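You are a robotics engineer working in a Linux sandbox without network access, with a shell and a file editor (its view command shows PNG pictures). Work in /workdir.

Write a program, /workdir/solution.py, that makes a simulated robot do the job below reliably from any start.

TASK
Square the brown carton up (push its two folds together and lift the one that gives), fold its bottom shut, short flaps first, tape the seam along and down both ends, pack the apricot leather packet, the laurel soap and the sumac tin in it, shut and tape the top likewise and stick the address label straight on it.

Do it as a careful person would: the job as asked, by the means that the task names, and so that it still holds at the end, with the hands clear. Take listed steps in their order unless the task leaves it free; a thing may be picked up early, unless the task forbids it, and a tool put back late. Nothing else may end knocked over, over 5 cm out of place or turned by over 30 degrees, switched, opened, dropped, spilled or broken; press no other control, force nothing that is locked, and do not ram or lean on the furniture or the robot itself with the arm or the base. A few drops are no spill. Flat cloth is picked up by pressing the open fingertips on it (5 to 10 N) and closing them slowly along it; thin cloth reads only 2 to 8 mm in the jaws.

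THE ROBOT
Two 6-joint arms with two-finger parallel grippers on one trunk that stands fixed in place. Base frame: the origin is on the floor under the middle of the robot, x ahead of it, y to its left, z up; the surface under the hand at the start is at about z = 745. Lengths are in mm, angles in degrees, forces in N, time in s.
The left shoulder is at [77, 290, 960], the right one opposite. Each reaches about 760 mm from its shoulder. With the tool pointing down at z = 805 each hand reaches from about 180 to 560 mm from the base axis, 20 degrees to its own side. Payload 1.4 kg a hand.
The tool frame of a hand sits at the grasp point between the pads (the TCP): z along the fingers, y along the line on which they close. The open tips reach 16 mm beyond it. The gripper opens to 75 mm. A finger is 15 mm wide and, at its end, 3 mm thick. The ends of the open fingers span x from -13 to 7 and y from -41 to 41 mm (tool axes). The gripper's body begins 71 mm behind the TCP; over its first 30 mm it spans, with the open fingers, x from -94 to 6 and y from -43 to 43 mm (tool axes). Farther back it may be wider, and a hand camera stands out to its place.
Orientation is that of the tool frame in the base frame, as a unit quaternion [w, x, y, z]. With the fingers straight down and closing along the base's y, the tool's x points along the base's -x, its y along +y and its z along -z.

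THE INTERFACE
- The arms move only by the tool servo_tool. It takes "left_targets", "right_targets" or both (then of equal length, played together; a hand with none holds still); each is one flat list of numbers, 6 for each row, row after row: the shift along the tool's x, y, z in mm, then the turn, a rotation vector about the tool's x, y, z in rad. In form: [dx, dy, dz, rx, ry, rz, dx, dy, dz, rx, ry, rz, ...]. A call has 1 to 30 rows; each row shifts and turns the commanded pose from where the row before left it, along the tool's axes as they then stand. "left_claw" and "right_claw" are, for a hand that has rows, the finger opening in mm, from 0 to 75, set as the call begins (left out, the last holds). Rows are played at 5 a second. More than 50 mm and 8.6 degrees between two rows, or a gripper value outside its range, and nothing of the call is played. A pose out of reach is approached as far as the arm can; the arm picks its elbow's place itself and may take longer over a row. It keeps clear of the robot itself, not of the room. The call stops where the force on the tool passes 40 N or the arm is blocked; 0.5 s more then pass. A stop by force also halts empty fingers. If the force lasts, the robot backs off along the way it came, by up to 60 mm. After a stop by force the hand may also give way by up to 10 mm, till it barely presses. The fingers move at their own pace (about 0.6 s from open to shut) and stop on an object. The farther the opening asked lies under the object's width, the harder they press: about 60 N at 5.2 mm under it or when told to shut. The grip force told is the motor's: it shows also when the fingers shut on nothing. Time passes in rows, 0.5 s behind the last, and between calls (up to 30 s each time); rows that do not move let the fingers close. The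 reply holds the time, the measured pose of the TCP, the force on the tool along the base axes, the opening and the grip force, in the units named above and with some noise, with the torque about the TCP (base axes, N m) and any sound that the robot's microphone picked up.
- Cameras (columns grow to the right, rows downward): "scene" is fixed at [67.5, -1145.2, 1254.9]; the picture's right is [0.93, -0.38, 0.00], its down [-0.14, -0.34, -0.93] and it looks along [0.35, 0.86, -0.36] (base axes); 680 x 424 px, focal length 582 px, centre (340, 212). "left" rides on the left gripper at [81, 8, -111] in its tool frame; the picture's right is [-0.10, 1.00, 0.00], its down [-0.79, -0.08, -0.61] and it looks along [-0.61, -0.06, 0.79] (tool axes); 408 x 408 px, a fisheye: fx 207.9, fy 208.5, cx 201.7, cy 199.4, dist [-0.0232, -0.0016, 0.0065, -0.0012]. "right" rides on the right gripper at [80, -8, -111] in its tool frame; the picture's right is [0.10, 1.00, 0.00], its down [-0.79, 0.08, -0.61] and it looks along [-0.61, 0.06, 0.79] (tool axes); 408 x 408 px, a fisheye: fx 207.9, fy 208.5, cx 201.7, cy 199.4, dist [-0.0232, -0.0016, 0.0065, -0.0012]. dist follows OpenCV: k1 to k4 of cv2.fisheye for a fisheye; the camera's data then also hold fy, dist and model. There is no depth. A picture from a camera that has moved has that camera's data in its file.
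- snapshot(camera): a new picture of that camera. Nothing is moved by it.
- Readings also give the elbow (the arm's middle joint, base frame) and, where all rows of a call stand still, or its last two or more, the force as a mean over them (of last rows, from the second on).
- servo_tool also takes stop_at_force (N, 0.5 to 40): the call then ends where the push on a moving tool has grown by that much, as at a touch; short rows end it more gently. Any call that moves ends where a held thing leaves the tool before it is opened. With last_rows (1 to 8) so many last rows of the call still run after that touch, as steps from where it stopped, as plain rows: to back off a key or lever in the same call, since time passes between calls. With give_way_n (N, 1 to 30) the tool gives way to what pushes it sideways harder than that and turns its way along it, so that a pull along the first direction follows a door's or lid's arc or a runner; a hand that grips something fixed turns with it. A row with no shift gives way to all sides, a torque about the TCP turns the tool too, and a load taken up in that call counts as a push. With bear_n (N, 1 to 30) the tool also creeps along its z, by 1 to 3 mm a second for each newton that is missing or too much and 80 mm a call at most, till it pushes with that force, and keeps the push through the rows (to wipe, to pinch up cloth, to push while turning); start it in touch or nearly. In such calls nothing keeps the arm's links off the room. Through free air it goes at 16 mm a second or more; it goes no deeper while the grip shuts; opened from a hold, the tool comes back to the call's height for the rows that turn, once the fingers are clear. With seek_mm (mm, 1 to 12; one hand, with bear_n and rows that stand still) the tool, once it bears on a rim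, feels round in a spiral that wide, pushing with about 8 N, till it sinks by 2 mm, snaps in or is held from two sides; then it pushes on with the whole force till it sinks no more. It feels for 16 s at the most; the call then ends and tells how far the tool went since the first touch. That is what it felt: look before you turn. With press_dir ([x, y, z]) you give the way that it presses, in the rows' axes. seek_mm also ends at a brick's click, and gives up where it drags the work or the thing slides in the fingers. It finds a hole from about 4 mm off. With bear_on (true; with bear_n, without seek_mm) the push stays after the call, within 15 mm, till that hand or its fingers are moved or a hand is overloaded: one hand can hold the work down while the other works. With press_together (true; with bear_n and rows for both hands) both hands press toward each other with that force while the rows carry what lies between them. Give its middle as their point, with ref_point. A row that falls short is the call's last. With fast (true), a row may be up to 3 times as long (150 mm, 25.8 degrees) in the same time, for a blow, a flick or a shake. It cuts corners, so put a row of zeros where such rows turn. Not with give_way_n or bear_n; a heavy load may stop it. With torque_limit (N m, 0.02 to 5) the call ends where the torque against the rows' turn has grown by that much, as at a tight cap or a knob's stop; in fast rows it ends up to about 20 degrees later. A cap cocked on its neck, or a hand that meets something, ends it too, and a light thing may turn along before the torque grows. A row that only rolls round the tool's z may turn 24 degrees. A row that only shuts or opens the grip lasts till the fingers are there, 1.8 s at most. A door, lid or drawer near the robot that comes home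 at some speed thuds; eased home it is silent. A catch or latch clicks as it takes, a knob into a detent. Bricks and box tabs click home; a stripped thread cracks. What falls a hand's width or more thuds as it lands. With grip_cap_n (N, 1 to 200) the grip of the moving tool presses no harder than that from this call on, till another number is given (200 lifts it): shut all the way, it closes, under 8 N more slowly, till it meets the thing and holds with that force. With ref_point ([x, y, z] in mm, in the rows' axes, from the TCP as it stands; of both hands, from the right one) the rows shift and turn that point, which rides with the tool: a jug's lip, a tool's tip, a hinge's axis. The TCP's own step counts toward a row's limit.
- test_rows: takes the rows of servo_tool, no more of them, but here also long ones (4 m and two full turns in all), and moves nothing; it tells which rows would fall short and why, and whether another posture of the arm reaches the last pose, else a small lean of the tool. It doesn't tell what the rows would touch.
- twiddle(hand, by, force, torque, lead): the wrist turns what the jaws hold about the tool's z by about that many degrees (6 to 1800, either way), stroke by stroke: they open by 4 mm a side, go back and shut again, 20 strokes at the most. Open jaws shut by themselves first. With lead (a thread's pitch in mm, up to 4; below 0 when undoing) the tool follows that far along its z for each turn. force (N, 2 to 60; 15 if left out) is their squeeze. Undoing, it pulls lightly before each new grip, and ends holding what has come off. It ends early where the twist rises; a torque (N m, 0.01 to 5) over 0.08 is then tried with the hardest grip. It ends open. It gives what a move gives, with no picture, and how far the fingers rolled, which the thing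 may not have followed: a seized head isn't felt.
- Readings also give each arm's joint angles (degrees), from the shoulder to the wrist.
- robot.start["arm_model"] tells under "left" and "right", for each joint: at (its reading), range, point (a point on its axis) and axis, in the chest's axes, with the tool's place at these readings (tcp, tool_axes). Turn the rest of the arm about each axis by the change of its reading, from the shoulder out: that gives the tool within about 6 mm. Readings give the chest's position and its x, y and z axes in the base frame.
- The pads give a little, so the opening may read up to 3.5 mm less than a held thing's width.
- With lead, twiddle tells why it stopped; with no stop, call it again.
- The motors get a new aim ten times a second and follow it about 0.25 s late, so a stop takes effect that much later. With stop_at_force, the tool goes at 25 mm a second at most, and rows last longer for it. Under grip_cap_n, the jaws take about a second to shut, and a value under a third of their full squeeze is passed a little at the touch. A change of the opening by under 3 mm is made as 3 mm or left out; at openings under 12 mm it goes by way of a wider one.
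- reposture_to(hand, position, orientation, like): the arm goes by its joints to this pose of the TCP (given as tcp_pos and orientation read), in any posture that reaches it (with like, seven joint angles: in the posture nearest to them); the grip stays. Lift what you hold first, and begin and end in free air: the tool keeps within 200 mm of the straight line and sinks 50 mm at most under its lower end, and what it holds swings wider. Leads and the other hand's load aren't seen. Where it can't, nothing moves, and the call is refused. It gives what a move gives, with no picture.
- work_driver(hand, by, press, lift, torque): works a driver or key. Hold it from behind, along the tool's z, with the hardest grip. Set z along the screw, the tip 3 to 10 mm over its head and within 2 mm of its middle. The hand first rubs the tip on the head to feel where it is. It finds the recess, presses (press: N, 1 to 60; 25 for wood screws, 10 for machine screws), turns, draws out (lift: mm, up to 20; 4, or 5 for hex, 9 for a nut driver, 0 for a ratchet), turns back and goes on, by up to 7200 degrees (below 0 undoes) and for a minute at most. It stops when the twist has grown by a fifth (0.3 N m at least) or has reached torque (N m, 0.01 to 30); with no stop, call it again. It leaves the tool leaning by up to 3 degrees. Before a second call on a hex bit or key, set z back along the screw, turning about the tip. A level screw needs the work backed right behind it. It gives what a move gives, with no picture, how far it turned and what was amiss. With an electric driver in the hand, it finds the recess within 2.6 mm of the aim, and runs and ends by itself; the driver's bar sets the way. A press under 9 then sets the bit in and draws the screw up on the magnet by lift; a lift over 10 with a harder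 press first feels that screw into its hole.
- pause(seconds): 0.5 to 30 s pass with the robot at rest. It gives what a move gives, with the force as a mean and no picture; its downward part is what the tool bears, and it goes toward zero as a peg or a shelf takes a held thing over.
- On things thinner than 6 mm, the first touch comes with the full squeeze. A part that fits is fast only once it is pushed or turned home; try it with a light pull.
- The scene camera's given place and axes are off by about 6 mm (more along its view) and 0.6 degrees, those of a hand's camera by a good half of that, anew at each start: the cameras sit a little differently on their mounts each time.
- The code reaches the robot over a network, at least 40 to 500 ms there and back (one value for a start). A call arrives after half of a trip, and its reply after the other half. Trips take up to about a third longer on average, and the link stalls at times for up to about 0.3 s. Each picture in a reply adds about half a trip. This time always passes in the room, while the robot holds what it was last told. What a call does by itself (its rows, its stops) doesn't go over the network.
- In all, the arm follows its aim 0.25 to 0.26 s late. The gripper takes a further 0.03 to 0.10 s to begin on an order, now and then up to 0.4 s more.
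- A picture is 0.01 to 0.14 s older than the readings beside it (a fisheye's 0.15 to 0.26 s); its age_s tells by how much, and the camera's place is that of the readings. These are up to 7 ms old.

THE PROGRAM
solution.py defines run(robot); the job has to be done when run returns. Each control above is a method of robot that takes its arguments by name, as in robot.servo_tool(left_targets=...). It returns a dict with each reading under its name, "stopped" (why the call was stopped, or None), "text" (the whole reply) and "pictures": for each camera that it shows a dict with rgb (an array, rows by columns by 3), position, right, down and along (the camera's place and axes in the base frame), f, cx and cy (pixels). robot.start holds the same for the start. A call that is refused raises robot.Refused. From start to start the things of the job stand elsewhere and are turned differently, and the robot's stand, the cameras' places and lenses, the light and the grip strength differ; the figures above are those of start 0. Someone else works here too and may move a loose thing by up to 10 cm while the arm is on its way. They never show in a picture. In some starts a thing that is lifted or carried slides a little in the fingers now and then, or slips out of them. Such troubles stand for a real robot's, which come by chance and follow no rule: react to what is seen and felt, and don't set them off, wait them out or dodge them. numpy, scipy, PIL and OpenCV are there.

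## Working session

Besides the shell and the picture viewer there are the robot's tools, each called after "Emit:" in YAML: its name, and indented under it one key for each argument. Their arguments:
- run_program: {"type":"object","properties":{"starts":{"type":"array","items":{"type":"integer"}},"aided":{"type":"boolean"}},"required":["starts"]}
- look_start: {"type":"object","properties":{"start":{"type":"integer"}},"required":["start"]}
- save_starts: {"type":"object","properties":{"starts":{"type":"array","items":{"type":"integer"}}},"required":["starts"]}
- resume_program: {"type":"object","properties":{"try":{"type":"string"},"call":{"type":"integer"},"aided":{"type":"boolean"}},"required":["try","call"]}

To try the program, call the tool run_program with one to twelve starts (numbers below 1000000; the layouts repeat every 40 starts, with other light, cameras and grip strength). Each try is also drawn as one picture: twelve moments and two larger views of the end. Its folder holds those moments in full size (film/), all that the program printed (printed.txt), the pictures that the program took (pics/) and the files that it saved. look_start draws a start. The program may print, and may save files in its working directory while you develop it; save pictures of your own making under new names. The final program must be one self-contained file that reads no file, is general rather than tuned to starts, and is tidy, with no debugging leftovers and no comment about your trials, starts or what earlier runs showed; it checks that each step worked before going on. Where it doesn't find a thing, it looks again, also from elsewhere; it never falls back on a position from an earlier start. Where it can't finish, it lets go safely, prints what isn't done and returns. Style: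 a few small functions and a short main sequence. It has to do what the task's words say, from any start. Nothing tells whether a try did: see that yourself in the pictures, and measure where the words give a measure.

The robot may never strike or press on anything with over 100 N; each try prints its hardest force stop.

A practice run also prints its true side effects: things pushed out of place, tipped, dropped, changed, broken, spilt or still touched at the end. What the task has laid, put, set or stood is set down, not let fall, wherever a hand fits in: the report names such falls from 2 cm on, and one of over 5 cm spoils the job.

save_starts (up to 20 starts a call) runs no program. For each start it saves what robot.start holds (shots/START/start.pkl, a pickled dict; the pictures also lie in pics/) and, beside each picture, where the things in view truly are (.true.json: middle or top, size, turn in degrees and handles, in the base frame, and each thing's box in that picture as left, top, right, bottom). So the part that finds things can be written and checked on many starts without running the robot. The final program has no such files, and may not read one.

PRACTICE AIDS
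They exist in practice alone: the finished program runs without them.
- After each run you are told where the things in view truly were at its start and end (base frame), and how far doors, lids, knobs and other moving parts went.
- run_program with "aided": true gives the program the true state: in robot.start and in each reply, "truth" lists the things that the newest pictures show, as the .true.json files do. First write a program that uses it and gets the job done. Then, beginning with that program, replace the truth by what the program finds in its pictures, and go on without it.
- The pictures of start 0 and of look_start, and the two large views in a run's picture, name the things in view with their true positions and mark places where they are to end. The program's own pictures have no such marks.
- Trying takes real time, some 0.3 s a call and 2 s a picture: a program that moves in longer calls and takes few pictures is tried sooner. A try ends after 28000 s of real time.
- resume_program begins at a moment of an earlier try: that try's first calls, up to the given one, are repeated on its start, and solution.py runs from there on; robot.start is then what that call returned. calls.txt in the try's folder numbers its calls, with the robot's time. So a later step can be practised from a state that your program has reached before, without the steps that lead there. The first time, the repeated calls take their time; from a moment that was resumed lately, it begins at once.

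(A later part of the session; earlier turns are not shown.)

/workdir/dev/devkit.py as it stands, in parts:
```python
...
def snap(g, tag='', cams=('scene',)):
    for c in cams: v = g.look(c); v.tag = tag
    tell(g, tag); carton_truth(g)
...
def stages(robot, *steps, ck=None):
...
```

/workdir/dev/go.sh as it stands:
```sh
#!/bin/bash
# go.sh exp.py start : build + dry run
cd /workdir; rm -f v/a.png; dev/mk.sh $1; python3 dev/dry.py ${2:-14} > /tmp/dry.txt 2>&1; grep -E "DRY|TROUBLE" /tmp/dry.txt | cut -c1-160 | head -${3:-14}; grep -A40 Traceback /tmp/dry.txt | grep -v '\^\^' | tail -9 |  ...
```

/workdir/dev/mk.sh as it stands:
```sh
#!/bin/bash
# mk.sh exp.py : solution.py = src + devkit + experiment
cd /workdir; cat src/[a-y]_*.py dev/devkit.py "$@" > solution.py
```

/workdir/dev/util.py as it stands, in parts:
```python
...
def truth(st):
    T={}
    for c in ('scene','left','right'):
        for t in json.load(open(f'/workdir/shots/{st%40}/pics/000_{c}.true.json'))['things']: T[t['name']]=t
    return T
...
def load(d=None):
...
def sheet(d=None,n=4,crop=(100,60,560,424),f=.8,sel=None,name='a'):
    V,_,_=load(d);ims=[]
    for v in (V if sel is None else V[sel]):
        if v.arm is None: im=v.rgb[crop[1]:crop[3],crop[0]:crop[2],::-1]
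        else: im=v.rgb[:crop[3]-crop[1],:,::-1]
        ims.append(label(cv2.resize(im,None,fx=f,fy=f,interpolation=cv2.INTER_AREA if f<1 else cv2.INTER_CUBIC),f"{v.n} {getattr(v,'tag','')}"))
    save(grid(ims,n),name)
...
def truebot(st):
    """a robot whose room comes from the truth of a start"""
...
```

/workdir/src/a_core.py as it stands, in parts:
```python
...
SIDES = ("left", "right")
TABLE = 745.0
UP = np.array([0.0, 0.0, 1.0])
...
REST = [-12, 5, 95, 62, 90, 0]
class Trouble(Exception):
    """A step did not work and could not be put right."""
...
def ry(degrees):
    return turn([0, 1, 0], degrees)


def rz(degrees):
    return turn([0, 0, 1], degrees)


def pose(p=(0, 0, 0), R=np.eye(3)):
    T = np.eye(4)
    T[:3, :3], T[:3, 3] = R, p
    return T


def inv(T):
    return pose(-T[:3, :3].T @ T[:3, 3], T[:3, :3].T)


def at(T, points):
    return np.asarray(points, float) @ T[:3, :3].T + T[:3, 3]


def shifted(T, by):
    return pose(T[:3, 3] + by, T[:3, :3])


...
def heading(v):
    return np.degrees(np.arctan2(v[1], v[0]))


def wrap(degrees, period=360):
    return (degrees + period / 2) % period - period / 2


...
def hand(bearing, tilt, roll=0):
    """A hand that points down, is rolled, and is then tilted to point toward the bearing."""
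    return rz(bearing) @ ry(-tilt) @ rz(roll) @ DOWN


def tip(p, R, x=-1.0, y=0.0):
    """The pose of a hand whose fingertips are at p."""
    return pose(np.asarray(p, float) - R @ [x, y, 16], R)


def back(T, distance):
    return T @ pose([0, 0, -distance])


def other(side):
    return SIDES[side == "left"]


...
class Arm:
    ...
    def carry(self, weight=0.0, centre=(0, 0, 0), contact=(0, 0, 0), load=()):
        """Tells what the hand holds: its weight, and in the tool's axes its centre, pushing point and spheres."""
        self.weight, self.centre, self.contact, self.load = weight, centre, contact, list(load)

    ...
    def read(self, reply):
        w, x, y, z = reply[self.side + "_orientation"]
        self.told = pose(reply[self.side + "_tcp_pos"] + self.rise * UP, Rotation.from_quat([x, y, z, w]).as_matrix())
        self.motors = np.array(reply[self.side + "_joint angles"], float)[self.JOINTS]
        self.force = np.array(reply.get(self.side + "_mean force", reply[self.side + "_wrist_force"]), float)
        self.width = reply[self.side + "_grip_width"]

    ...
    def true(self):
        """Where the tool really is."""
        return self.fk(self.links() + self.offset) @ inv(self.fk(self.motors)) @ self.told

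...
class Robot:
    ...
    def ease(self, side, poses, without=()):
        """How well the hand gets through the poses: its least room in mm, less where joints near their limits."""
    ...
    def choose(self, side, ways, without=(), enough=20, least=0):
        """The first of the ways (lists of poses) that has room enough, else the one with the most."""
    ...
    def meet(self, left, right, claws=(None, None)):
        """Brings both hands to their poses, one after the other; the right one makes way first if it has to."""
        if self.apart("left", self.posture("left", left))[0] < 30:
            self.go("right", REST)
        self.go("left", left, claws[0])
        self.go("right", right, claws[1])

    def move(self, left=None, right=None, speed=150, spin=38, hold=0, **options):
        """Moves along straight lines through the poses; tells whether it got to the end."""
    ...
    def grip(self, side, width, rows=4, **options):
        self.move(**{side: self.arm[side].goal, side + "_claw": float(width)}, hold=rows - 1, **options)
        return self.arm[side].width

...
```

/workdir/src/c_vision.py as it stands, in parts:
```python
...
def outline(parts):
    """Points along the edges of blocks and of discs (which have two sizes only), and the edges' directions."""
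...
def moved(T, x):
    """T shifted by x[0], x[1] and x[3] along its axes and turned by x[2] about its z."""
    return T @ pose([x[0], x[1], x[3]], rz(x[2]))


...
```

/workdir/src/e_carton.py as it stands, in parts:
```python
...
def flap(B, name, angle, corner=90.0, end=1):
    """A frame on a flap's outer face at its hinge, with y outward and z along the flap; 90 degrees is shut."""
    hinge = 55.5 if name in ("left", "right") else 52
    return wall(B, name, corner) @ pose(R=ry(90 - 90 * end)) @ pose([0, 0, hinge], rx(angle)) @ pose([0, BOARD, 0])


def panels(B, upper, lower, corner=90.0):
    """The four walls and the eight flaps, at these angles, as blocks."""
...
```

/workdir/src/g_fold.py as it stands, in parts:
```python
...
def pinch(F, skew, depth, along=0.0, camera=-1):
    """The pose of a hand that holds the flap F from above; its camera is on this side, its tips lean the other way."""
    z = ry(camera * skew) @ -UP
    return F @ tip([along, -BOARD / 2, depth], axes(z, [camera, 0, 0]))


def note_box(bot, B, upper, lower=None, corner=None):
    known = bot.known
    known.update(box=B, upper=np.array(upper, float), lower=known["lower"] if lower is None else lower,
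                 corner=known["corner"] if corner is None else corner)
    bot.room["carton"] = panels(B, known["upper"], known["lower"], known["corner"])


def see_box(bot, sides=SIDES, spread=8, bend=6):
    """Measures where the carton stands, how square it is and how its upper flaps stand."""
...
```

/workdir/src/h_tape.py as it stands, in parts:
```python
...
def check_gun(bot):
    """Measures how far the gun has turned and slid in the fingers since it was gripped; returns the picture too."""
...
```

```bash
cd /workdir; cat > src/i_turn.py <<'E'


# ---------------------------------------------------------------- turning the carton over

PLACE = pose([437, -70, TABLE + 59.3], rz(14))


def tumbling(bot, to, angle, s, lift):
    """The carton's pose part of the way to a place, while it tips forward, this far above the table."""
    B, known = bot.known["box"], bot.known
    swing = wrap(heading(to[:3, 1]) - heading(B[:3, 1]))
    T = pose(B[:3, 3] + s * (to[:3, 3] - B[:3, 3]), rz(s * swing) @ B[:3, :3] @ ry(s * angle))
    lowest = outline(panels(T, known["upper"], known["lower"], known["corner"]))[0][:, 2].min()
    return shifted(T, (TABLE + lift - lowest) * UP)


def lay_on_end(bot):
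    """Takes the carton between the fingertips of both hands and lays it on its far end."""
    def hands(boxes, out=0):
        return {side: [T @ pose([0, out * signs[side], 0]) @ grips[side] for T in boxes] for side in SIDES}

    def squeeze(T, force):
        return {side + "_push": force * (0.07 * UP - signs[side] * T[:3, 1]) for side in SIDES}

    B, signs, grips = bot.known["box"], dict(left=1, right=-1), {}
    way = [tumbling(bot, pose([475, -65, 0]), 90, s, 20) for s in np.linspace(0, 1, 7)]
    down = shifted(way[-1], -22 * UP)
    for side, sign in signs.items():
        bot.grip(side, 60, 2)
        ways = [[T @ tip([0, 78.6 * sign, 0], ry(start - 90) @ hand(-90 * sign, 61, roll)) for T in (B, *way, down)]
                for start in (35, 25, 45, 15) for roll in (0, 180)]
        grips[side] = inv(B) @ bot.choose(side, ways, ("carton", other(side)))[0]
        bot.arm[side].carry(contact=(-1, 0, 16))
    bot.meet(**{side: T[0] for side, T in hands([B], 22).items()})
    bot.move(**hands([B]), speed=30)
    bot.move(**hands([B]), **squeeze(B, 7), hold=3)
    tips = [at(arm.true(), arm.contact) for arm in bot.arm.values()]
    print("span", at(inv(B), tips))
    if abs((tips[0] - tips[1]) @ B[:3, 1] - 157) > 15:
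        raise Trouble("the carton is not between the hands")
    bot.move(**hands(way[:4]), **squeeze(way[3], 7), speed=60, spin=20)
    snap(bot, "mid")
    bot.move(**hands(way[4:]), **squeeze(down, 7), speed=60, spin=20, hold=1)
    snap(bot, "end")
    bot.move(**hands([down]), speed=20, hold=2)
    bot.move(**hands([down]), **squeeze(down, 0), hold=3)
    bot.move(**hands([down], 22), speed=40)
    for arm in bot.arm.values():
        arm.carry()
    note_box(bot, shifted(down, 2 * UP) @ pose(R=ry(180)), [0] * 4, [90] * 4, 180 - bot.known["corner"])
    snap(bot, "free")


def set_upright(bot):
    """Takes the carton by a top flap and sets it on its bottom; for the last part it turns in a loose grip."""
    def holding(T, skew):
        return pinch(flap(T, "left", bot.known["upper"][2], bot.known["corner"]), skew, 41, 20)

    def tipped(angle):
        return PLACE @ pose([-113.6, 0, -59.3], ry(-angle)) @ pose([113.6, 0, 59.3])

    B = bot.known["box"]
    bot.meet(back(holding(B, -12), 45), REST, (40, None))
    bot.move(left=holding(B, -12), speed=50, hold=1)
    if bot.grip("left", 0, 6, grip_cap_n=30) < 1.5:
        raise Trouble("the flap is not between the fingers")
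    bot.arm["left"].carry(0.8, at(inv(holding(B, -12)), B[:3, 3]))
    snap(bot, "gripped")
    bot.move(left=[holding(tumbling(bot, tipped(32), 58, s, 20), -12) for s in np.linspace(0, 1, 6)], speed=80, spin=25)
    snap(bot, "tipped")
    bot.move(left=holding(tipped(32), -12), speed=30)
    bot.arm["left"].carry()
    bot.move(left=[holding(tipped(angle), 20 - angle) for angle in (32, 24, 16)], left_push=-UP, speed=30, grip_cap_n=4)
    snap(bot, "pivot")
    bot.move(left=[holding(tipped(angle), 20 - angle) for angle in (8, 0)], left_push=-2 * UP, speed=30, hold=2)
    snap(bot, "down")
    bot.move(left=holding(PLACE, 20), left_push=0 * UP, grip_cap_n=200, left_claw=34, hold=3)
    bot.move(left=back(holding(PLACE, 20), 60))
    note_box(bot, PLACE, bot.known["upper"])


def turn_over(bot):
    lay_on_end(bot)
    print(see_box(bot), bot.known["box"][:3, 3])
    set_upright(bot)
    print(see_box(bot), bot.known["box"][:3, 3], heading(bot.known["box"][:3, 0]))
E
python3 - <<'E'
p='/workdir/src/c_vision.py'; s=open(p).read()
s=s.replace('''    """T shifted by x[0], x[1] and x[3] along its axes and turned by x[2] about its z."""
    return T @ pose([x[0], x[1], x[3]], rz(x[2]))''','''    """T shifted by x[0], x[1] and x[3] along the base's axes and turned by x[2] about the vertical."""
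    return pose(T[:3, 3] + [x[0], x[1], x[3]], rz(x[2]) @ T[:3, :3])''')
open(p,'w').write(s)
E
cat > dev/e35.py <<'E'
def regrip(g): held, pts = g.known['gripped']; g.known['gripped'] = held, at(inv(held), pts); check_gun(g)
def look_box(g): B = g.known['box']; B[2, 3] = TABLE + 130.5; print(see_box(g, bend=1))
def run(robot): stages(robot, regrip, tape, put_gun, look_box, turn_over, ck='067_start14/ck_take_gun')
E
dev/go.sh dev/e35.py 14; tail -5 /tmp/dry.txt | cut -c1-200
```

```text
DRY: call 305 room left label -1 [491.  39. 876.]
DRY: call 306 room left label -4 [491.  39. 872.]
DRY: call 307 room left label -2 [491.  46. 874.]
built
339 pivot l [383.  -6. 949.] e[ 2. -1.  4.] a0 P[ 0.8 -0.5 -3.3] w3 r [ 380. -370. 1007.] e[ 0. -2.  5.] a1 P[ 1.7 -0.  -5.1] w60
341 down l [430.   6. 919.] e[ 2. -1.  4.] a0 P[ 0.8 -0.4 -2.9] w3 r [ 380. -370. 1007.] e[ 0. -2.  5.] a1 P[ 1.7 -0.  -5.1] w60
0.6 [437.  -70.  804.3] 14.0
checkpoint turn_over at call 351
351  l [ 365.    8. 1041.] e[-0.  0.  8.] a1 P[ 2.  -1.2 -3.2] w34 r [ 345. -120. 1038.] e[1. 0. 5.] a1 P[ 2.2  2.2 -4.1] w60
```

```bash
cd /workdir; sed -i 's/pose(\[475, -65, 0\])/pose([475, -85, 0])/' src/i_turn.py; dev/go.sh dev/e35.py 14
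```

```text
TROUBLE the right hand cannot reach [ 405. -190.  877.]
built
```

```bash
cd /workdir; python3 - <<'E'
p='/workdir/src/i_turn.py'; s=open(p).read()
s=s.replace('''        ways = [[T @ tip([0, 78.6 * sign, 0], ry(start - 90) @ hand(-90 * sign, 61, roll)) for T in (B, *way, down)]
                for start in (35, 25, 45, 15) for roll in (0, 180)]
        grips[side] = inv(B) @ bot.choose(side, ways, ("carton", other(side)))[0]
''','''        boxes = [B, B @ pose([0, 20 * sign, 0]), *way, down @ pose([0, 20 * sign, 0])]
        ways = [[T @ tip([0, 78.6 * sign, 0], ry(start - 90) @ hand(-90 * sign, 61, roll)) for T in boxes]
                for start in range(10, 55, 5) for roll in (0, 180)]
        grips[side] = inv(B) @ bot.choose(side, ways, ("carton", other(side)), least=-5)[0]
        print(side, grips[side][:3, 2], bot.ease(side, [T @ grips[side] for T in boxes], ("carton", other(side))))
''').replace("[B], 22)","[B], 20)").replace("[down], 22)","[down], 20)")
open(p,'w').write(s)
E
dev/go.sh dev/e35.py 14; grep -E "^(left|right) \[" /tmp/dry.txt
```

```text
DRY: call 304 room left label 0 [490.  19. 872.]
DRY: call 305 room left label 0 [490.  19. 872.]
built
left [ 0.4 -0.9 -0.2] 0.155149151751516
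right [ 0.5  0.9 -0.2] 10.833600170118144
```

```bash
cd /workdir; python3 - <<'E'
p='/workdir/src/i_turn.py'; s=open(p).read()
s=s.replace("T @ tip([0, 78.6 * sign, 0], ry(start","T @ tip([-30, 78.6 * sign, 0], ry(start").replace("pose([475, -85, 0])","pose([475, -75, 0])")
open(p,'w').write(s)
E
dev/go.sh dev/e35.py 14; grep -E "^(left|right) \[" /tmp/dry.txt
```

```text
built
left [ 0.4 -0.9 -0.3] 20.90574087186225
right [ 0.5  0.9 -0.2] 9.223881090789428
```

Emit:
resume_program:
  try: "067_start14"
  call: 230
  aided: true

```text
start 14: the program ran to its end; ended at 867 s after 110 calls; force stops 0; side effects: parcel back bottom is still touched; picture: runs/072_start14/film.png
truly, at the start (base frame, mm): apricot leather packet middle [402.0, 390.0, 760.0], turned -170.0 degrees; brown carton inside top [446.0, -24.0, 823.0], turned -90.0 degrees; laurel soap middle [360.0, -362.0, 766.0], turned -90.0 degrees; sumac tin middle [460.0, -366.0, 763.0], turned -94.0 degrees; address label middle [427.0, 255.0, 825.0], turned -170.0 degrees; brown carton back bottom flap middle [402.0, -174.0, 756.0], turned to 0.0 degrees (shut 90.0, open 0.0); brown carton right bottom flap middle [406.0, -209.0, 749.0], turned to -0.0 degrees (shut 90.0, open 0.0); brown carton left bottom flap middle [406.0, 11.0, 753.0], turned to 0.0 degrees (shut 90.0, open 0.0); label feeder middle [433.0, 222.0, 787.0], turned -170.0 degrees; brown carton front bottom flap middle [402.0, -24.0, 747.0], turned to 0.0 degrees (shut 90.0, open 0.0); brown carton back wall middle [496.0, -173.0, 756.0], turned to 178.0 degrees (shut 90.0, open 0.0); brown carton right wall middle [496.0, -209.0, 749.0], turned to 2.0 degrees (shut 90.0, open 0.0); brown carton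 left wall middle [495.0, 12.0, 753.0], turned to 2.0 degrees (shut 90.0, open 0.0); label tray middle [420.0, 297.0, 751.0], turned -170.0 degrees; brown carton back top flap middle [590.0, -173.0, 756.0], turned to 0.0 degrees (shut 90.0, open 0.0); brown carton right top flap middle [586.0, -208.0, 749.0], turned to -0.0 degrees (shut 90.0, open 0.0)
truly, at the end (base frame, mm): brown carton middle [445.0, -140.0, 876.0], turned 11.0 degrees; apricot leather packet middle [402.0, 391.0, 760.0], turned -169.0 degrees; brown carton inside top [430.0, -64.0, 926.0], turned 11.0 degrees; laurel soap middle [361.0, -362.0, 766.0], turned -90.0 degrees; sumac tin middle [460.0, -366.0, 763.0], turned -94.0 degrees; address label middle [427.0, 255.0, 825.0], turned -169.0 degrees; brown carton back bottom flap middle [428.0, -25.0, 932.0], turned to 90.4 degrees (shut 90.0, open 0.0); brown carton back wall middle [421.0, 12.0, 876.0], turned to 92.6 degrees (shut 90.0, open 0.0); brown carton left bottom flap middle [361.0, -80.0, 928.0], turned to 90.6 degrees (shut 90.0, open 0.0); brown carton front bottom flap middle [437.0, -102.0, 932.0], turned to 90.3 degrees (shut 90.0, open 0.0); brown carton right bottom flap middle [505.0, -48.0, 926.0], turned to 92.8 degrees (shut 90.0, open 0.0); brown carton left wall middle [323.0, -86.0, 876.0], turned to 87.4 degrees (shut 90.0, open 0.0); brown carton back top flap middle [420.0, 15.0, 783.0], turned to -5.0 degrees (shut 90.0, open 0.0); brown carton right wall middle [542.0, -42.0, 876.0], turned to 87.4 degrees (shut 90.0, open 0.0); brown carton left top flap middle [323.0, -86.0, 786.0], turned to 0.0 degrees (shut 90.0, open 0.0); brown carton front top flap middle [444.0, -137.0, 783.0], turned to 4.3 degrees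 (shut 90.0, open 0.0)
truly, parts that move: brown carton back bottom flap turns from 90 (shut) to 0 (open) degrees: 0 at the start, 0 to 90.4 on the way, 90.4 at the end; brown carton right bottom flap turns from 90 (shut) to 0 (open) degrees: -0 at the start, -0 to 93.4 on the way, 92.8 at the end; brown carton left bottom flap turns from 90 (shut) to 0 (open) degrees: 0 at the start, 0 to 90.8 on the way, 90.6 at the end; brown carton front bottom flap turns from 90 (shut) to 0 (open) degrees: 0 at the start, 0 to 90.3 on the way, 90.3 at the end; brown carton back wall turns from 90 (shut) to 0 (open) degrees: 178 at the start, 92.5 to 178 on the way, 92.6 at the end; brown carton right wall turns from 90 (shut) to 0 (open) degrees: 2 at the start, 2 to 87.4 on the way, 87.4 at the end; brown carton left wall turns from 90 (shut) to 0 (open) degrees: 2 at the start, 2 to 87.5 on the way, 87.4 at the end; brown carton back top flap turns from 90 (shut) to 0 (open) degrees: 0 at the start, -5.4 to 5.2 on the way, -5 at the end
29.5  -23.5   43. ] [-130.3   -3.4  -22. ] [ 3.2  1.9 -3.6]
283 [-129.5  -23.5   43. ] [-129.    -1.5  -23.6] [ 3.4  2.1 -3.8]
284 [-127.5  -23.5   46. ] [-127.3    1.3  -22.9] [ 2.5  0.8 -2.3]
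285 [-127.5  -23.5   49. ] [-132.6    5.1  -22.6] [ 3.7  1.3 -3.6]
286 [-127.5  -23.5   52. ] [-137.1    6.3  -21.1] [ 4.1  1.2 -4.2]
287 [-144.5   -7.5   46. ] [-148.1   -7.1   -6.3] [ 5.   3.4 -6.4]
  call 288 heard: snap
288 [-144.5  104.5   50. ] [-146.8   -4.2  102.5] [ 3.   2.1 -4.3]
checkpoint tape at call 290
290  l [354.  67. 995.] e[-0. -0.  2.] a0 P[ 0.4 -0.3 -0.3] w75 r [ 238. -119.  986.] e[-2.  0. -2.] a1 P[ 2.6  3.1 -4.7] w22
     Bt0 C[ 407 -145  876]y15t90 Lb91 R87 e gun[ 196 -124 1120]y17t91 eeder[433 223 787]y-169t0
slid [-0.   0.2]
294 over l [354.  67. 995.] e[-0. -0.  2.] a0 P[ 0.3 -0.3 -0.3] w75 r [ 530. -559.  789.] e[-1.  2. -5.] a1 P[-0.5 -0.   0.5] w22
     e gun[ 415 -493  787]y-4t1
297 down l [354.  68. 994.] e[-1. -0.  2.] a0 P[ 0.3 -0.2 -0.1] w75 r [ 349. -517.  769.] e[ 3. -2.  3.] a1 P[-0.4 -0.   0.3] w22
     e gun[ 419 -496  779]y-4t0
checkpoint put_gun at call 299
299  l [354.  68. 994.] e[-1.  0.  2.] a0 P[ 0.3 -0.2 -0.1] w75 r [ 348. -515.  835.] e[ 2.  0. -1.] a0 P[-0.8 -0.   1.5] w50
      soap[ 361 -362  766]y-90t0
      fit [301, 303, 305, 307] [ 2.6  3.8  0.3  2.3 -0.1  0.   0.  -0.2 -0.2] 0.35
0.3450110090399089
checkpoint look_box at call 307
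307  l [ 314.    5. 1104.] e[-1.  1. -0.] a1 P[ 0.9 -0.7 -1.6] w75 r [ 293. -136. 1103.] e[ 3. -1. -1.] a1 P[ 0.7  1.3 -2.1] w50
     Ft1
left [ 0.4 -0.9 -0.3] 20.82251196341734
right [ 0.5  0.9 -0.2] 9.260494580671551
span [[-29.7  81.3  -0.9]
 [-26.7 -80.    0.9]]
317 mid l [394. -22. 983.] e[ -3. -22.  24.] a8 P[-0.4  0.9  0.5] w60 r [ 409. -141.  967.] e[-8. 15.  8.] a4 P[ 1.4  0.2 -0. ] w60
     C[ 396 -145  876]y16t90 Ft0
319 end l [467. -21. 928.] e[ -8. -24.  15.] a6 P[-1.1  1.2  0.6] w60 r [ 473. -136.  924.] e[-2. 17. 11.] a3 P[ 1.9  0.9 -1.6] w60
     C[ 396 -144  876]y16t90
323 free l [471.  28. 931.] e[ -8. -10.  35.] a7 P[ 1.4  0.1 -6.6] w60 r [ 479. -187.  899.] e[2. 1. 1.] a0 P[ 0.8  0.3 -0.9] w60
     Bt5 C[ 407 -119  900]y22t98
      fit [326, 328, 331, 333] [ 5.2 -0.7 -2.7  0.8 -3.6 -4.3 -1.2  1.1 -3.3] 0.24
0.23916236992016046 [480.2 -75.7 863.4]
TROUBLE the flap is not between the fingers
340 trouble l [385. -10. 944.] e[ 14. -15.  58.] a14 P[  3.2  -2.4 -11.5] w0 r [ 383. -368.  999.] e[ 3.  0. -4.] a0 P[-0.4  0.   1.3] w60
     Bt-5 C[ 445 -140  876]y11t90 Ft4
```

```bash
cd /workdir/dev; grep -A12 "near end\|^27[5-9]\|^28[01]" ../runs/072_start14/printed.txt | cut -c1-120 | head -14; python3 -c "
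from util import *
V,A,log=load()
for n,name,r in log:
    if 308<=n<=316 and name=='servo_tool': print(n,r['time'],r['left_tcp_pos'],r['right_tcp_pos'],r['left_wrist_force'],r['right_wrist_force'])
sheet(sel=slice(-12,None),n=4,f=.7,crop=(100,30,540,424))"; ls ../runs/072_start14/film; sed -n 312,318p ../runs/072_start14/calls.txt | cut -c1-150
```

```text
275 [-124.5   45.5   39. ] [-124.9    1.8   46.9] [10.6  2.5 -5.2]
276 [-124.5   45.5   39. ] [-125.3    1.8   46.4] [ 9.6  1.8 -4.3]
  call 277 heard: rip
277 [-124.5   26.5   39. ] [-125.4    4.    32.8] [ 9.2  1.5 -3.8]
278 [-124.5   26.5   39. ] [-125.3    1.8   25.8] [ 6.5 -0.2 -1.4]
  call 279 heard: rip
279 [-124.5    8.5   40. ] [-125.8    0.9   12.1] [ 6.7 -0.1 -1.6]
280 [-124.5    8.5   40. ] [-126.2    1.3   12. ] [ 9.2  1.5 -4. ]
281 [-130.5    6.5   41. ] [-135.6   -6.9    5.3] [ 8.5  5.4 -9.6]
282 [-129.5  -23.5   43. ] [-130.3   -3.4  -22. ] [ 3.2  1.9 -3.6]
283 [-129.5  -23.5   43. ] [-129.    -1.5  -23.6] [ 3.4  2.1 -3.8]
284 [-127.5  -23.5   46. ] [-127.3    1.3  -22.9] [ 2.5  0.8 -2.3]
285 [-127.5  -23.5   49. ] [-132.6    5.1  -22.6] [ 3.7  1.3 -3.6]
286 [-127.5  -23.5   52. ] [-137.1    6.3  -21.1] [ 4.1  1.2 -4.2]
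308 759.3 [321.3, 6.3, 1099.5] [299.4, -123.8, 1112.3] [0.1, 0.7, -0.4] [-1.3, -0.5, -0.7]
309 760.7 [321.3, 6.3, 1099.5] [299.4, -123.9, 1112.7] [0.6, 0.2, -0.7] [0.0, -0.4, -0.4]
310 767.8 [519.0, 258.3, 981.9] [299.3, -123.6, 1112.8] [1.2, -2.3, 3.2] [-0.7, 0.0, -1.6]
311 774.8 [323.8, 28.2, 880.4] [299.3, -123.7, 1112.9] [0.9, 0.4, 1.0] [-0.7, 0.2, -0.4]
312 781.7 [323.9, 28.4, 880.4] [561.7, -242.0, 925.7] [1.6, 0.1, 0.6] [-6.7, 2.1, -1.6]
313 787.2 [323.7, 28.4, 880.2] [381.0, -192.3, 886.9] [0.9, 1.2, 0.8] [0.3, -0.5, 1.8]
314 788.9 [329.5, 11.9, 880.2] [376.1, -174.2, 889.9] [-1.1, 3.9, -1.1] [4.9, -2.8, -3.5]
315 790.6 [329.7, 9.7, 881.3] [375.2, -172.7, 889.7] [-4.8, 10.3, 3.0] [-0.8, -3.3, 1.3]
316 794.4 [399.7, 0.6, 989.2] [416.5, -152.0, 981.7] [-6.9, 1.7, -1.6] [-3.9, 3.2, 0.0]
00_583s.png
01_615s.png
02_628s.png
03_702s.png
04_727s.png
05_731s.png
06_775s.png
07_795s.png
08_799s.png
09_853s.png
10_866s.png
11_867s.png
312 781.7 s servo_tool
313 787.2 s servo_tool
314 788.9 s servo_tool
315 790.6 s servo_tool
316 794.4 s servo_tool
317 794.8 s snapshot
318 798.5 s servo_tool
```

View /workdir/v/a.png

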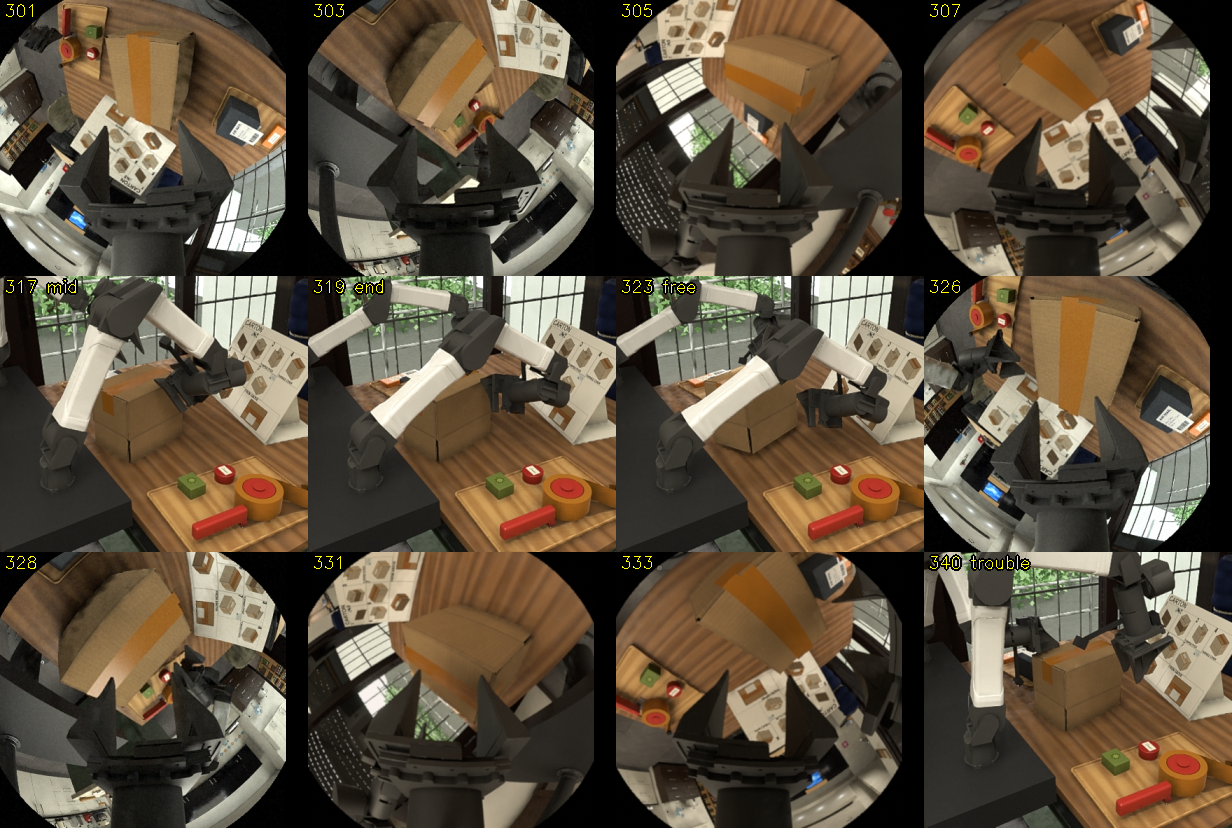

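```bash
cd /workdir/dev; cat > s24.py <<'E'
from util import *
import sys
for st in (14,1):
  g=truebot(st); g.known.update(lower=[0]*4,corner=90); note_box(g,pose([385,-78,TABLE+130.5],rz(14)),[90]*4); B=g.known['box']
  for end in ((475,-75,0),(475,-70,8)):
    E=pose([*end[:2],TABLE+113.6],rz(end[2])@ry(90))
    tipped=lambda a:E@pose([113.6,0,-130.5],ry(-a))@pose([-113.6,0,130.5])
    way=[(tumbling(g,tipped(30),60,s,12*(0<s<1)),60*s) for s in np.linspace(0,1,5)]+[(tipped(a),90-a) for a in (15,0)]
    for side,sign in zip(SIDES,(1,-1)):
        g.arm[side].width=75; out=[]
        for s,p0,p1,roll in itertools.product((30,38,46),(35,45,55),(90,100,110),(90,-90)):
            def H(T,th,o=0):
                R=rz(heading(T[:3,1])-90)@ry(np.interp(th,[0,60],[p0,p1])-90)@hand(-90*sign,90-s,roll)
                return tip(at(T,[-88,(78.6+o)*sign,22]),R,y=-37.5*np.sign(R[2,1]))
            P=[H(*way[0],20)]+[H(*w) for w in way]+[H(*way[-1],20)]
            out.append((round(g.ease(side,P,('carton',other(side)))),s,p0,p1,roll))
        print(st,end,side,[o for o in sorted(out)[::-1] if o[0]>10][:60:4])
E
time python3 s24.py
```

```text
14 (475, -75, 0) left [(26, 38, 55, 90, 90), (11, 46, 45, 90, 90)]
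14 (475, -75, 0) right []
14 (475, -70, 8) left [(34, 46, 55, 90, 90), (26, 38, 55, 90, 90), (11, 46, 45, 100, 90)]
14 (475, -70, 8) right []
1 (475, -75, 0) left [(26, 38, 55, 90, 90), (11, 46, 45, 90, 90)]
1 (475, -75, 0) right []
1 (475, -70, 8) left [(34, 46, 55, 90, 90), (26, 38, 55, 90, 90), (11, 46, 45, 100, 90)]
1 (475, -70, 8) right []
real	0m2.919s
user	0m3.036s
sys	0m0.044s
```

```bash
cd /workdir/dev; cat > s25.py <<'E'
from util import *
g=truebot(14); g.known.update(lower=[0]*4,corner=90); note_box(g,pose([385,-78,TABLE+130.5],rz(14)),[90]*4); B=g.known['box']
end=(475,-75,0)
E=pose([*end[:2],TABLE+113.6],rz(end[2])@ry(90))
tipped=lambda a:E@pose([113.6,0,-130.5],ry(-a))@pose([-113.6,0,130.5])
way=[(tumbling(g,tipped(30),60,s,12*(0<s<1)),60*s) for s in np.linspace(0,1,3)]+[(tipped(a),90-a) for a in (0,)]
for side,sign in zip(SIDES,(1,-1)):
  g.arm[side].width=75
  for s in (25,38,50):
    out=[]
    for T,th in way:
        t=''
        for phi in range(0,141,10):
            r=[]
            for roll in (90,-90):
                R=rz(heading(T[:3,1])-90)@ry(phi-90)@hand(-90*sign,90-s,roll)
                r.append(g.ease(side,[tip(at(T,[-88,(78.6+o)*sign,22]),R,y=-37.5*np.sign(R[2,1])) for o in (0,15)],('carton',other(side)))>8)
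            t+='.pm#'[r[0]+2*r[1]]
        out.append(t)
    print(side,s,*out,sep='\t')
print([at(T,[-88,0,22]) for T,_ in way])
E
time python3 s25.py
```

```text
left	25	......pp#######	pppppppppp#####	ppppppppppppppp	pppppppppppp...
left	38	.....pp########	ppppppppppppppp	ppppppppppppp..	pppppppppp.....
left	50	.....pp########	pppppppppppppp.	ppppppppppp....	ppppppppp......
right	25	..####mmmm.....	.mmmmmmmm......	mmmmmmmmmm.....	mmmmmmmmm......
right	38	..mmmmmmmmm....	.mmmmmmmmm.....	mmmmmmmmmm.....	mmmmmmmmm......
right	50	....mmmmmmm....	.mmmmmmmmm.....	.mmmmmmmmm.....	mmmmmmmmm......
[array([299.6, -99.3, 897.5]), array([328.1, -84.4, 986.8]), array([375.8, -75. , 994.1]), array([497. , -75. , 946.6])]
real	0m7.887s
user	0m7.128s
sys	0m0.217s
```

```bash
cd /workdir; python3 - <<'E'
p='/workdir/src/i_turn.py'; s=open(p).read()
a=s.index('def lay_on_end'); b=s.index('def set_upright')
s=s[:a]+'''def tipped(T, edge, angle):
    """The pose T tipped back by the angle about a crosswise edge."""
    return T @ pose(edge, ry(-angle)) @ pose(-np.array(edge))


def lay_on_end(bot):
    """Takes the carton between a pad of each hand, near an upper corner, and lets it turn onto its far end."""
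    def hands(steps, out=0):
        ways = {side: [] for side in SIDES}
        for (T, angle), (side, sign, *rolls) in itertools.product(steps, (("left", 1, -30, 10), ("right", -1, -65, -15))):
            R = rz(heading(T[:3, 1]) - 90) @ ry(np.interp(angle, [0, 60], rolls)) @ hand(-90 * sign, 57, 90 * sign)
            ways[side].append(tip(at(T, [-88, (78.6 + out) * sign, 22]), R, y=-37.5 * np.sign(R[2, 1])))
        return ways

    def squeeze(T, force, down=0):
        return dict(left_push=-force * T[:3, 1] - down * UP, right_push=force * T[:3, 1] - down * UP)

    B, end, edge = bot.known["box"], pose([475, -75, TABLE + 113.6], ry(90)), [113.6, 0, -130.5]
    start = {side: way[0] for side, way in hands([(B, 0)], 18).items()}
    for side, arm in bot.arm.items():
        arm.carry(contact=(-1, -37.5 * np.sign(start[side][2, 1]), 16))
    bot.meet(**start, claws=(75, 75))
    bot.move(**hands([(B, 0)]), speed=30)
    bot.move(**hands([(B, 0)]), **squeeze(B, 6), hold=3)
    tips = [at(arm.true(), arm.contact) for arm in bot.arm.values()]
    print("span", at(inv(B), tips))
    snap(bot, "grip")
    if abs((tips[0] - tips[1]) @ B[:3, 1] - 157) > 15:
        raise Trouble("the carton is not between the hands")
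    way = [(tumbling(bot, tipped(end, edge, 30), 60, s, 10), 60 * s) for s in np.linspace(0, 1, 7)[1:]]
    bot.move(**hands(way[:3]), **squeeze(way[2][0], 6, -0.4), speed=50, spin=20)
    snap(bot, "mid")
    bot.move(**hands(way[3:]), **squeeze(end, 6, -0.4), speed=50, spin=20, hold=2)
    snap(bot, "up")
    bot.move(**hands([(tipped(end, edge, angle), 90) for angle in (30, 22, 15)]), **squeeze(end, 5), speed=40)
    snap(bot, "15")
    bot.move(**hands([(tipped(end, edge, angle), 90) for angle in (7, 0)]), **squeeze(end, 5, 1), speed=40, hold=2)
    snap(bot, "end")
    bot.move(**hands([(end, 90)]), **squeeze(end, 0), hold=3)
    bot.move(**hands([(end, 90)], 18), speed=40)
    for arm in bot.arm.values():
        arm.carry()
    note_box(bot, end @ pose(R=ry(180)), [0] * 4, [90] * 4, 180 - bot.known["corner"])
    snap(bot, "free")


'''+s[b:]
s=s.replace('''    def tipped(angle):
        return PLACE @ pose([-113.6, 0, -59.3], ry(-angle)) @ pose([113.6, 0, 59.3])

''','''    def tip_to(angle):
        return tipped(PLACE, [-113.6, 0, -59.3], angle)

''')
a=s.index('def set_upright'); s=s[:a]+s[a:].replace("tipped(32)","tip_to(32)").replace("tipped(angle)","tip_to(angle)")
open(p,'w').write(s)
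E
cat > dev/e36.py <<'E'
def run(robot): stages(robot, turn_over, ck='072_start14/ck_look_box')
E
dev/go.sh dev/e36.py 14
```

```text
built
```

Emit:
resume_program:
  try: "072_start14"
  call: 307
  aided: true

```text
start 14: the program ran to its end; ended at 864 s after 36 calls; force stops 0; side effects: none; picture: runs/073_start14/film.png
truly, at the start (base frame, mm): apricot leather packet middle [402.0, 390.0, 760.0], turned -170.0 degrees; brown carton inside top [446.0, -24.0, 823.0], turned -90.0 degrees; laurel soap middle [360.0, -362.0, 766.0], turned -90.0 degrees; sumac tin middle [460.0, -366.0, 763.0], turned -94.0 degrees; address label middle [427.0, 255.0, 825.0], turned -170.0 degrees; brown carton back bottom flap middle [402.0, -174.0, 756.0], turned to 0.0 degrees (shut 90.0, open 0.0); brown carton right bottom flap middle [406.0, -209.0, 749.0], turned to -0.0 degrees (shut 90.0, open 0.0); brown carton left bottom flap middle [406.0, 11.0, 753.0], turned to 0.0 degrees (shut 90.0, open 0.0); label feeder middle [433.0, 222.0, 787.0], turned -170.0 degrees; brown carton front bottom flap middle [402.0, -24.0, 747.0], turned to 0.0 degrees (shut 90.0, open 0.0); brown carton back wall middle [496.0, -173.0, 756.0], turned to 178.0 degrees (shut 90.0, open 0.0); brown carton right wall middle [496.0, -209.0, 749.0], turned to 2.0 degrees (shut 90.0, open 0.0); brown carton left wall middle [495.0, 12.0, 753.0], turned to 2.0 degrees (shut 90.0, open 0.0); label tray middle [420.0, 297.0, 751.0], turned -170.0 degrees; brown carton back top flap middle [590.0, -173.0, 756.0], turned to 0.0 degrees (shut 90.0, open 0.0); brown carton right top flap middle [586.0, -208.0, 749.0], turned to -0.0 degrees (shut 90.0, open 0.0)
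truly, at the end (base frame, mm): brown carton middle [490.0, -161.0, 858.0], turned 110.0 degrees; apricot leather packet middle [402.0, 391.0, 760.0], turned -169.0 degrees; laurel soap middle [360.0, -362.0, 766.0], turned -90.0 degrees; sumac tin middle [460.0, -366.0, 763.0], turned -94.0 degrees; address label middle [427.0, 255.0, 825.0], turned -169.0 degrees; brown carton left top flap middle [381.0, -125.0, 969.0], turned to 1.5 degrees (shut 90.0, open 0.0); brown carton back top flap middle [349.0, -51.0, 859.0], turned to 1.0 degrees (shut 90.0, open 0.0); brown carton left wall middle [465.0, -94.0, 970.0], turned to 87.4 degrees (shut 90.0, open 0.0); brown carton back wall middle [437.0, -17.0, 859.0], turned to 92.6 degrees (shut 90.0, open 0.0); brown carton front top flap middle [402.0, -193.0, 858.0], turned to 1.3 degrees (shut 90.0, open 0.0); brown carton left bottom flap middle [514.0, -76.0, 932.0], turned to 90.3 degrees (shut 90.0, open 0.0); brown carton back bottom flap middle [502.0, -34.0, 857.0], turned to 90.3 degrees (shut 90.0, open 0.0); brown carton right top flap middle [378.0, -116.0, 748.0], turned to 1.2 degrees (shut 90.0, open 0.0); label feeder middle [433.0, 223.0, 787.0], turned -169.0 degrees; brown carton right bottom flap middle [509.0, -67.0, 785.0], turned to 91.8 degrees (shut 90.0, open 0.0); brown carton right wall middle [462.0, -84.0, 747.0], turned to 87.4 degrees (shut 90.0, open 0.0)
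truly, parts that move: brown carton back bottom flap turns from 90 (shut) to 0 (open) degrees: 0 at the start, 0 to 90.4 on the way, 90.3 at the end; brown carton right bottom flap turns from 90 (shut) to 0 (open) degrees: -0 at the start, -0 to 93.4 on the way, 91.8 at the end; brown carton left bottom flap turns from 90 (shut) to 0 (open) degrees: 0 at the start, 0 to 90.7 on the way, 90.3 at the end; brown carton front bottom flap turns from 90 (shut) to 0 (open) degrees: 0 at the start, 0 to 90.4 on the way, 90.3 at the end; brown carton back wall turns from 90 (shut) to 0 (open) degrees: 178 at the start, 92.5 to 178 on the way, 92.6 at the end; brown carton right wall turns from 90 (shut) to 0 (open) degrees: 2 at the start, 2 to 87.4 on the way, 87.4 at the end; brown carton left wall turns from 90 (shut) to 0 (open) degrees: 2 at the start, 2 to 87.5 on the way, 87.4 at the end; brown carton back top flap turns from 90 (shut) to 0 (open) degrees: 0 at the start, -0.2 to 2.2 on the way, 1 at the end
span [[-89.2  78.9  20.4]
 [-87.4 -78.   22.7]]
315 grip l [276. -21. 898.] e[-1.  0. -2.] a0 P[-0.1 -2.6  3. ] w75 r [ 317. -172.  901.] e[0. 1. 1.] a0 P[-1.   6.1 -0.2] w75
      soap[ 360 -362  766]y-90t0 B93 Bb90 Bt0 C[ 407 -144  877]y15t90 Fb90 Ft1 L87 Lb91 Lt0 Rb93 acket[402 391 760]y-169t0 c tin[ 460 -366  763]y-94t0 eeder[433 223 787]y-169t0 label[427 255 825]y-169t0
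317 mid l [314.  -5. 987.] e[-2. -0.  0.] a0 P[ 0.8 -4.8  1.4] w75 r [ 338. -162.  986.] e[ 1. -1. -0.] a0 P[ 0.   7.7 -1. ] w75
     C[ 403 -145  918]y8t90
319 up l [ 374.    4. 1007.] e[-2. -0.  0.] a0 P[-0.2 -4.9  0.8] w75 r [ 376. -154. 1006.] e[ 1. -0. -0.] a1 P[ 0.6  7.1 -0.7] w75
     C[ 394 -144  905]y1t90 Rt0
321 15 l [438.   3. 979.] e[-2. -0. -0.] a0 P[-0.2 -4.   0.7] w75 r [ 440. -152.  978.] e[ 0.  2. -2.] a1 P[0.5 4.8 0.2] w75
     C[ 433 -141  873]y10t89 Rb92
323 end l [494.   3. 946.] e[-3. -1. -1.] a0 P[-2.4 -1.6  0.4] w75 r [ 498. -151.  944.] e[ 1.  3. -3.] a1 P[ 0.8  4.9 -0.9] w75
     C[ 465 -139  861]y148t87 Lb90
326 free l [501.  16. 986.] e[-2.  1. -1.] a1 P[-0.6  0.4  0.5] w75 r [ 485. -165.  985.] e[-0. -0. -0.] a0 P[ 0.6  0.4 -0.1] w75
     C[ 466 -140  858]y93t87
      fit [330, 332, 334, 336] [-20.9  -0.5   0.4   0.5  -2.3  -1.3  -4.9  -0.5   4.3] 0.35
0.34611394114000527 [454.1 -75.5 859.1]
  call 339 STOP ["left hand out of reach, approached as far as the arm can: row 27 (row 27: the arm would meet the robot's body; short by 21.0 mm and 2.0 degrees)"]
  call 340 STOP ["left hand out of reach, approached as far as the arm can: row 20 (row 20: the arm would meet the robot's body; short by 35.0 mm and 5.0 degrees)"]
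  call 342 STOP ["left hand out of reach, approached as far as the arm can: row 17 (row 17: the arm would meet the robot's body; short by 3.0 mm and 1.0 degrees)"]
TROUBLE the left hand was stopped on its way
343 trouble l [301.  41. 938.] e[-4. -0.  2.] a0 P[ 4.6 -0.6  0.4] w40 r [ 335. -125. 1037.] e[ 2.  1. -1.] a0 P[ 0.5  0.5 -1.3] w75
     Bt1 C[ 490 -161  858]y110t87 Lt2 R87 Rt1
```

```bash
cd /workdir; python3 - <<'E'
p='/workdir/src/i_turn.py'; s=open(p).read()
s=s.replace("pose([475, -75, TABLE + 113.6], ry(90))","pose([525, -70, TABLE + 113.6], ry(90))")
s=s.replace("note_box(bot, end @ pose(R=ry(180)),","note_box(bot, end @ pose([0, 0, -18], ry(180)),")
s=s.replace("back(holding(B, -12), 45)","back(holding(B, -12), 48)")
open(p,'w').write(s)
E
cat > dev/s26.py <<'E'
from util import *
g=truebot(14); g.known.update(lower=[90]*4,corner=90,upper=[0]*4); g.arm['left'].width=40
for x in (470,490,505,520):
  for yaw in (0,-8,6):
    B=pose([x,-70,TABLE+113.6],rz(yaw)@ry(-90))
    print(x,yaw,[[round(g.ease('left',[H,back(H,48)],('carton','right'))) for sk in (-6,-12,-20,-28) for H in [pinch(flap(B,'left',0),sk,41,al)]] for al in (20,45)])
print([[round(g.ease('left',[H,back(H,55)],('carton','right'))) for sk in (10,15,20,25) for H in [pinch(flap(PLACE,'left',0),sk,41,al)]] for al in (20,45)])
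E
cd dev; python3 s26.py; cd ..; dev/go.sh dev/e36.py 14
```

```text
470 0 [[3, -3, -7, -7], [3, -3, -7, 9]]
470 -8 [[17, 12, 8, 7], [17, 12, 8, 18]]
470 6 [[-4, -10, -14, -14], [-4, -10, -14, 6]]
490 0 [[23, 17, 13, 13], [23, 17, 13, 22]]
490 -8 [[29, 32, 28, 27], [37, 32, 28, 35]]
490 6 [[16, 10, 6, 5], [16, 10, 6, 17]]
505 0 [[31, 32, 28, 28], [38, 32, 28, 35]]
505 -8 [[29, 47, 43, 42], [52, 47, 43, 48]]
505 6 [[30, 25, 21, 20], [31, 25, 21, 29]]
520 0 [[37, 47, 43, 43], [53, 47, 43, 48]]
520 -8 [[30, 57, 58, 57], [52, 62, 58, 62]]
520 6 [[35, 40, 36, 35], [38, 40, 36, 42]]
[[-999, 5, 29, 49], [-999, -999, 20, 45]]
TROUBLE the left hand cannot reach [ 513.    2. 1009.]
built
```

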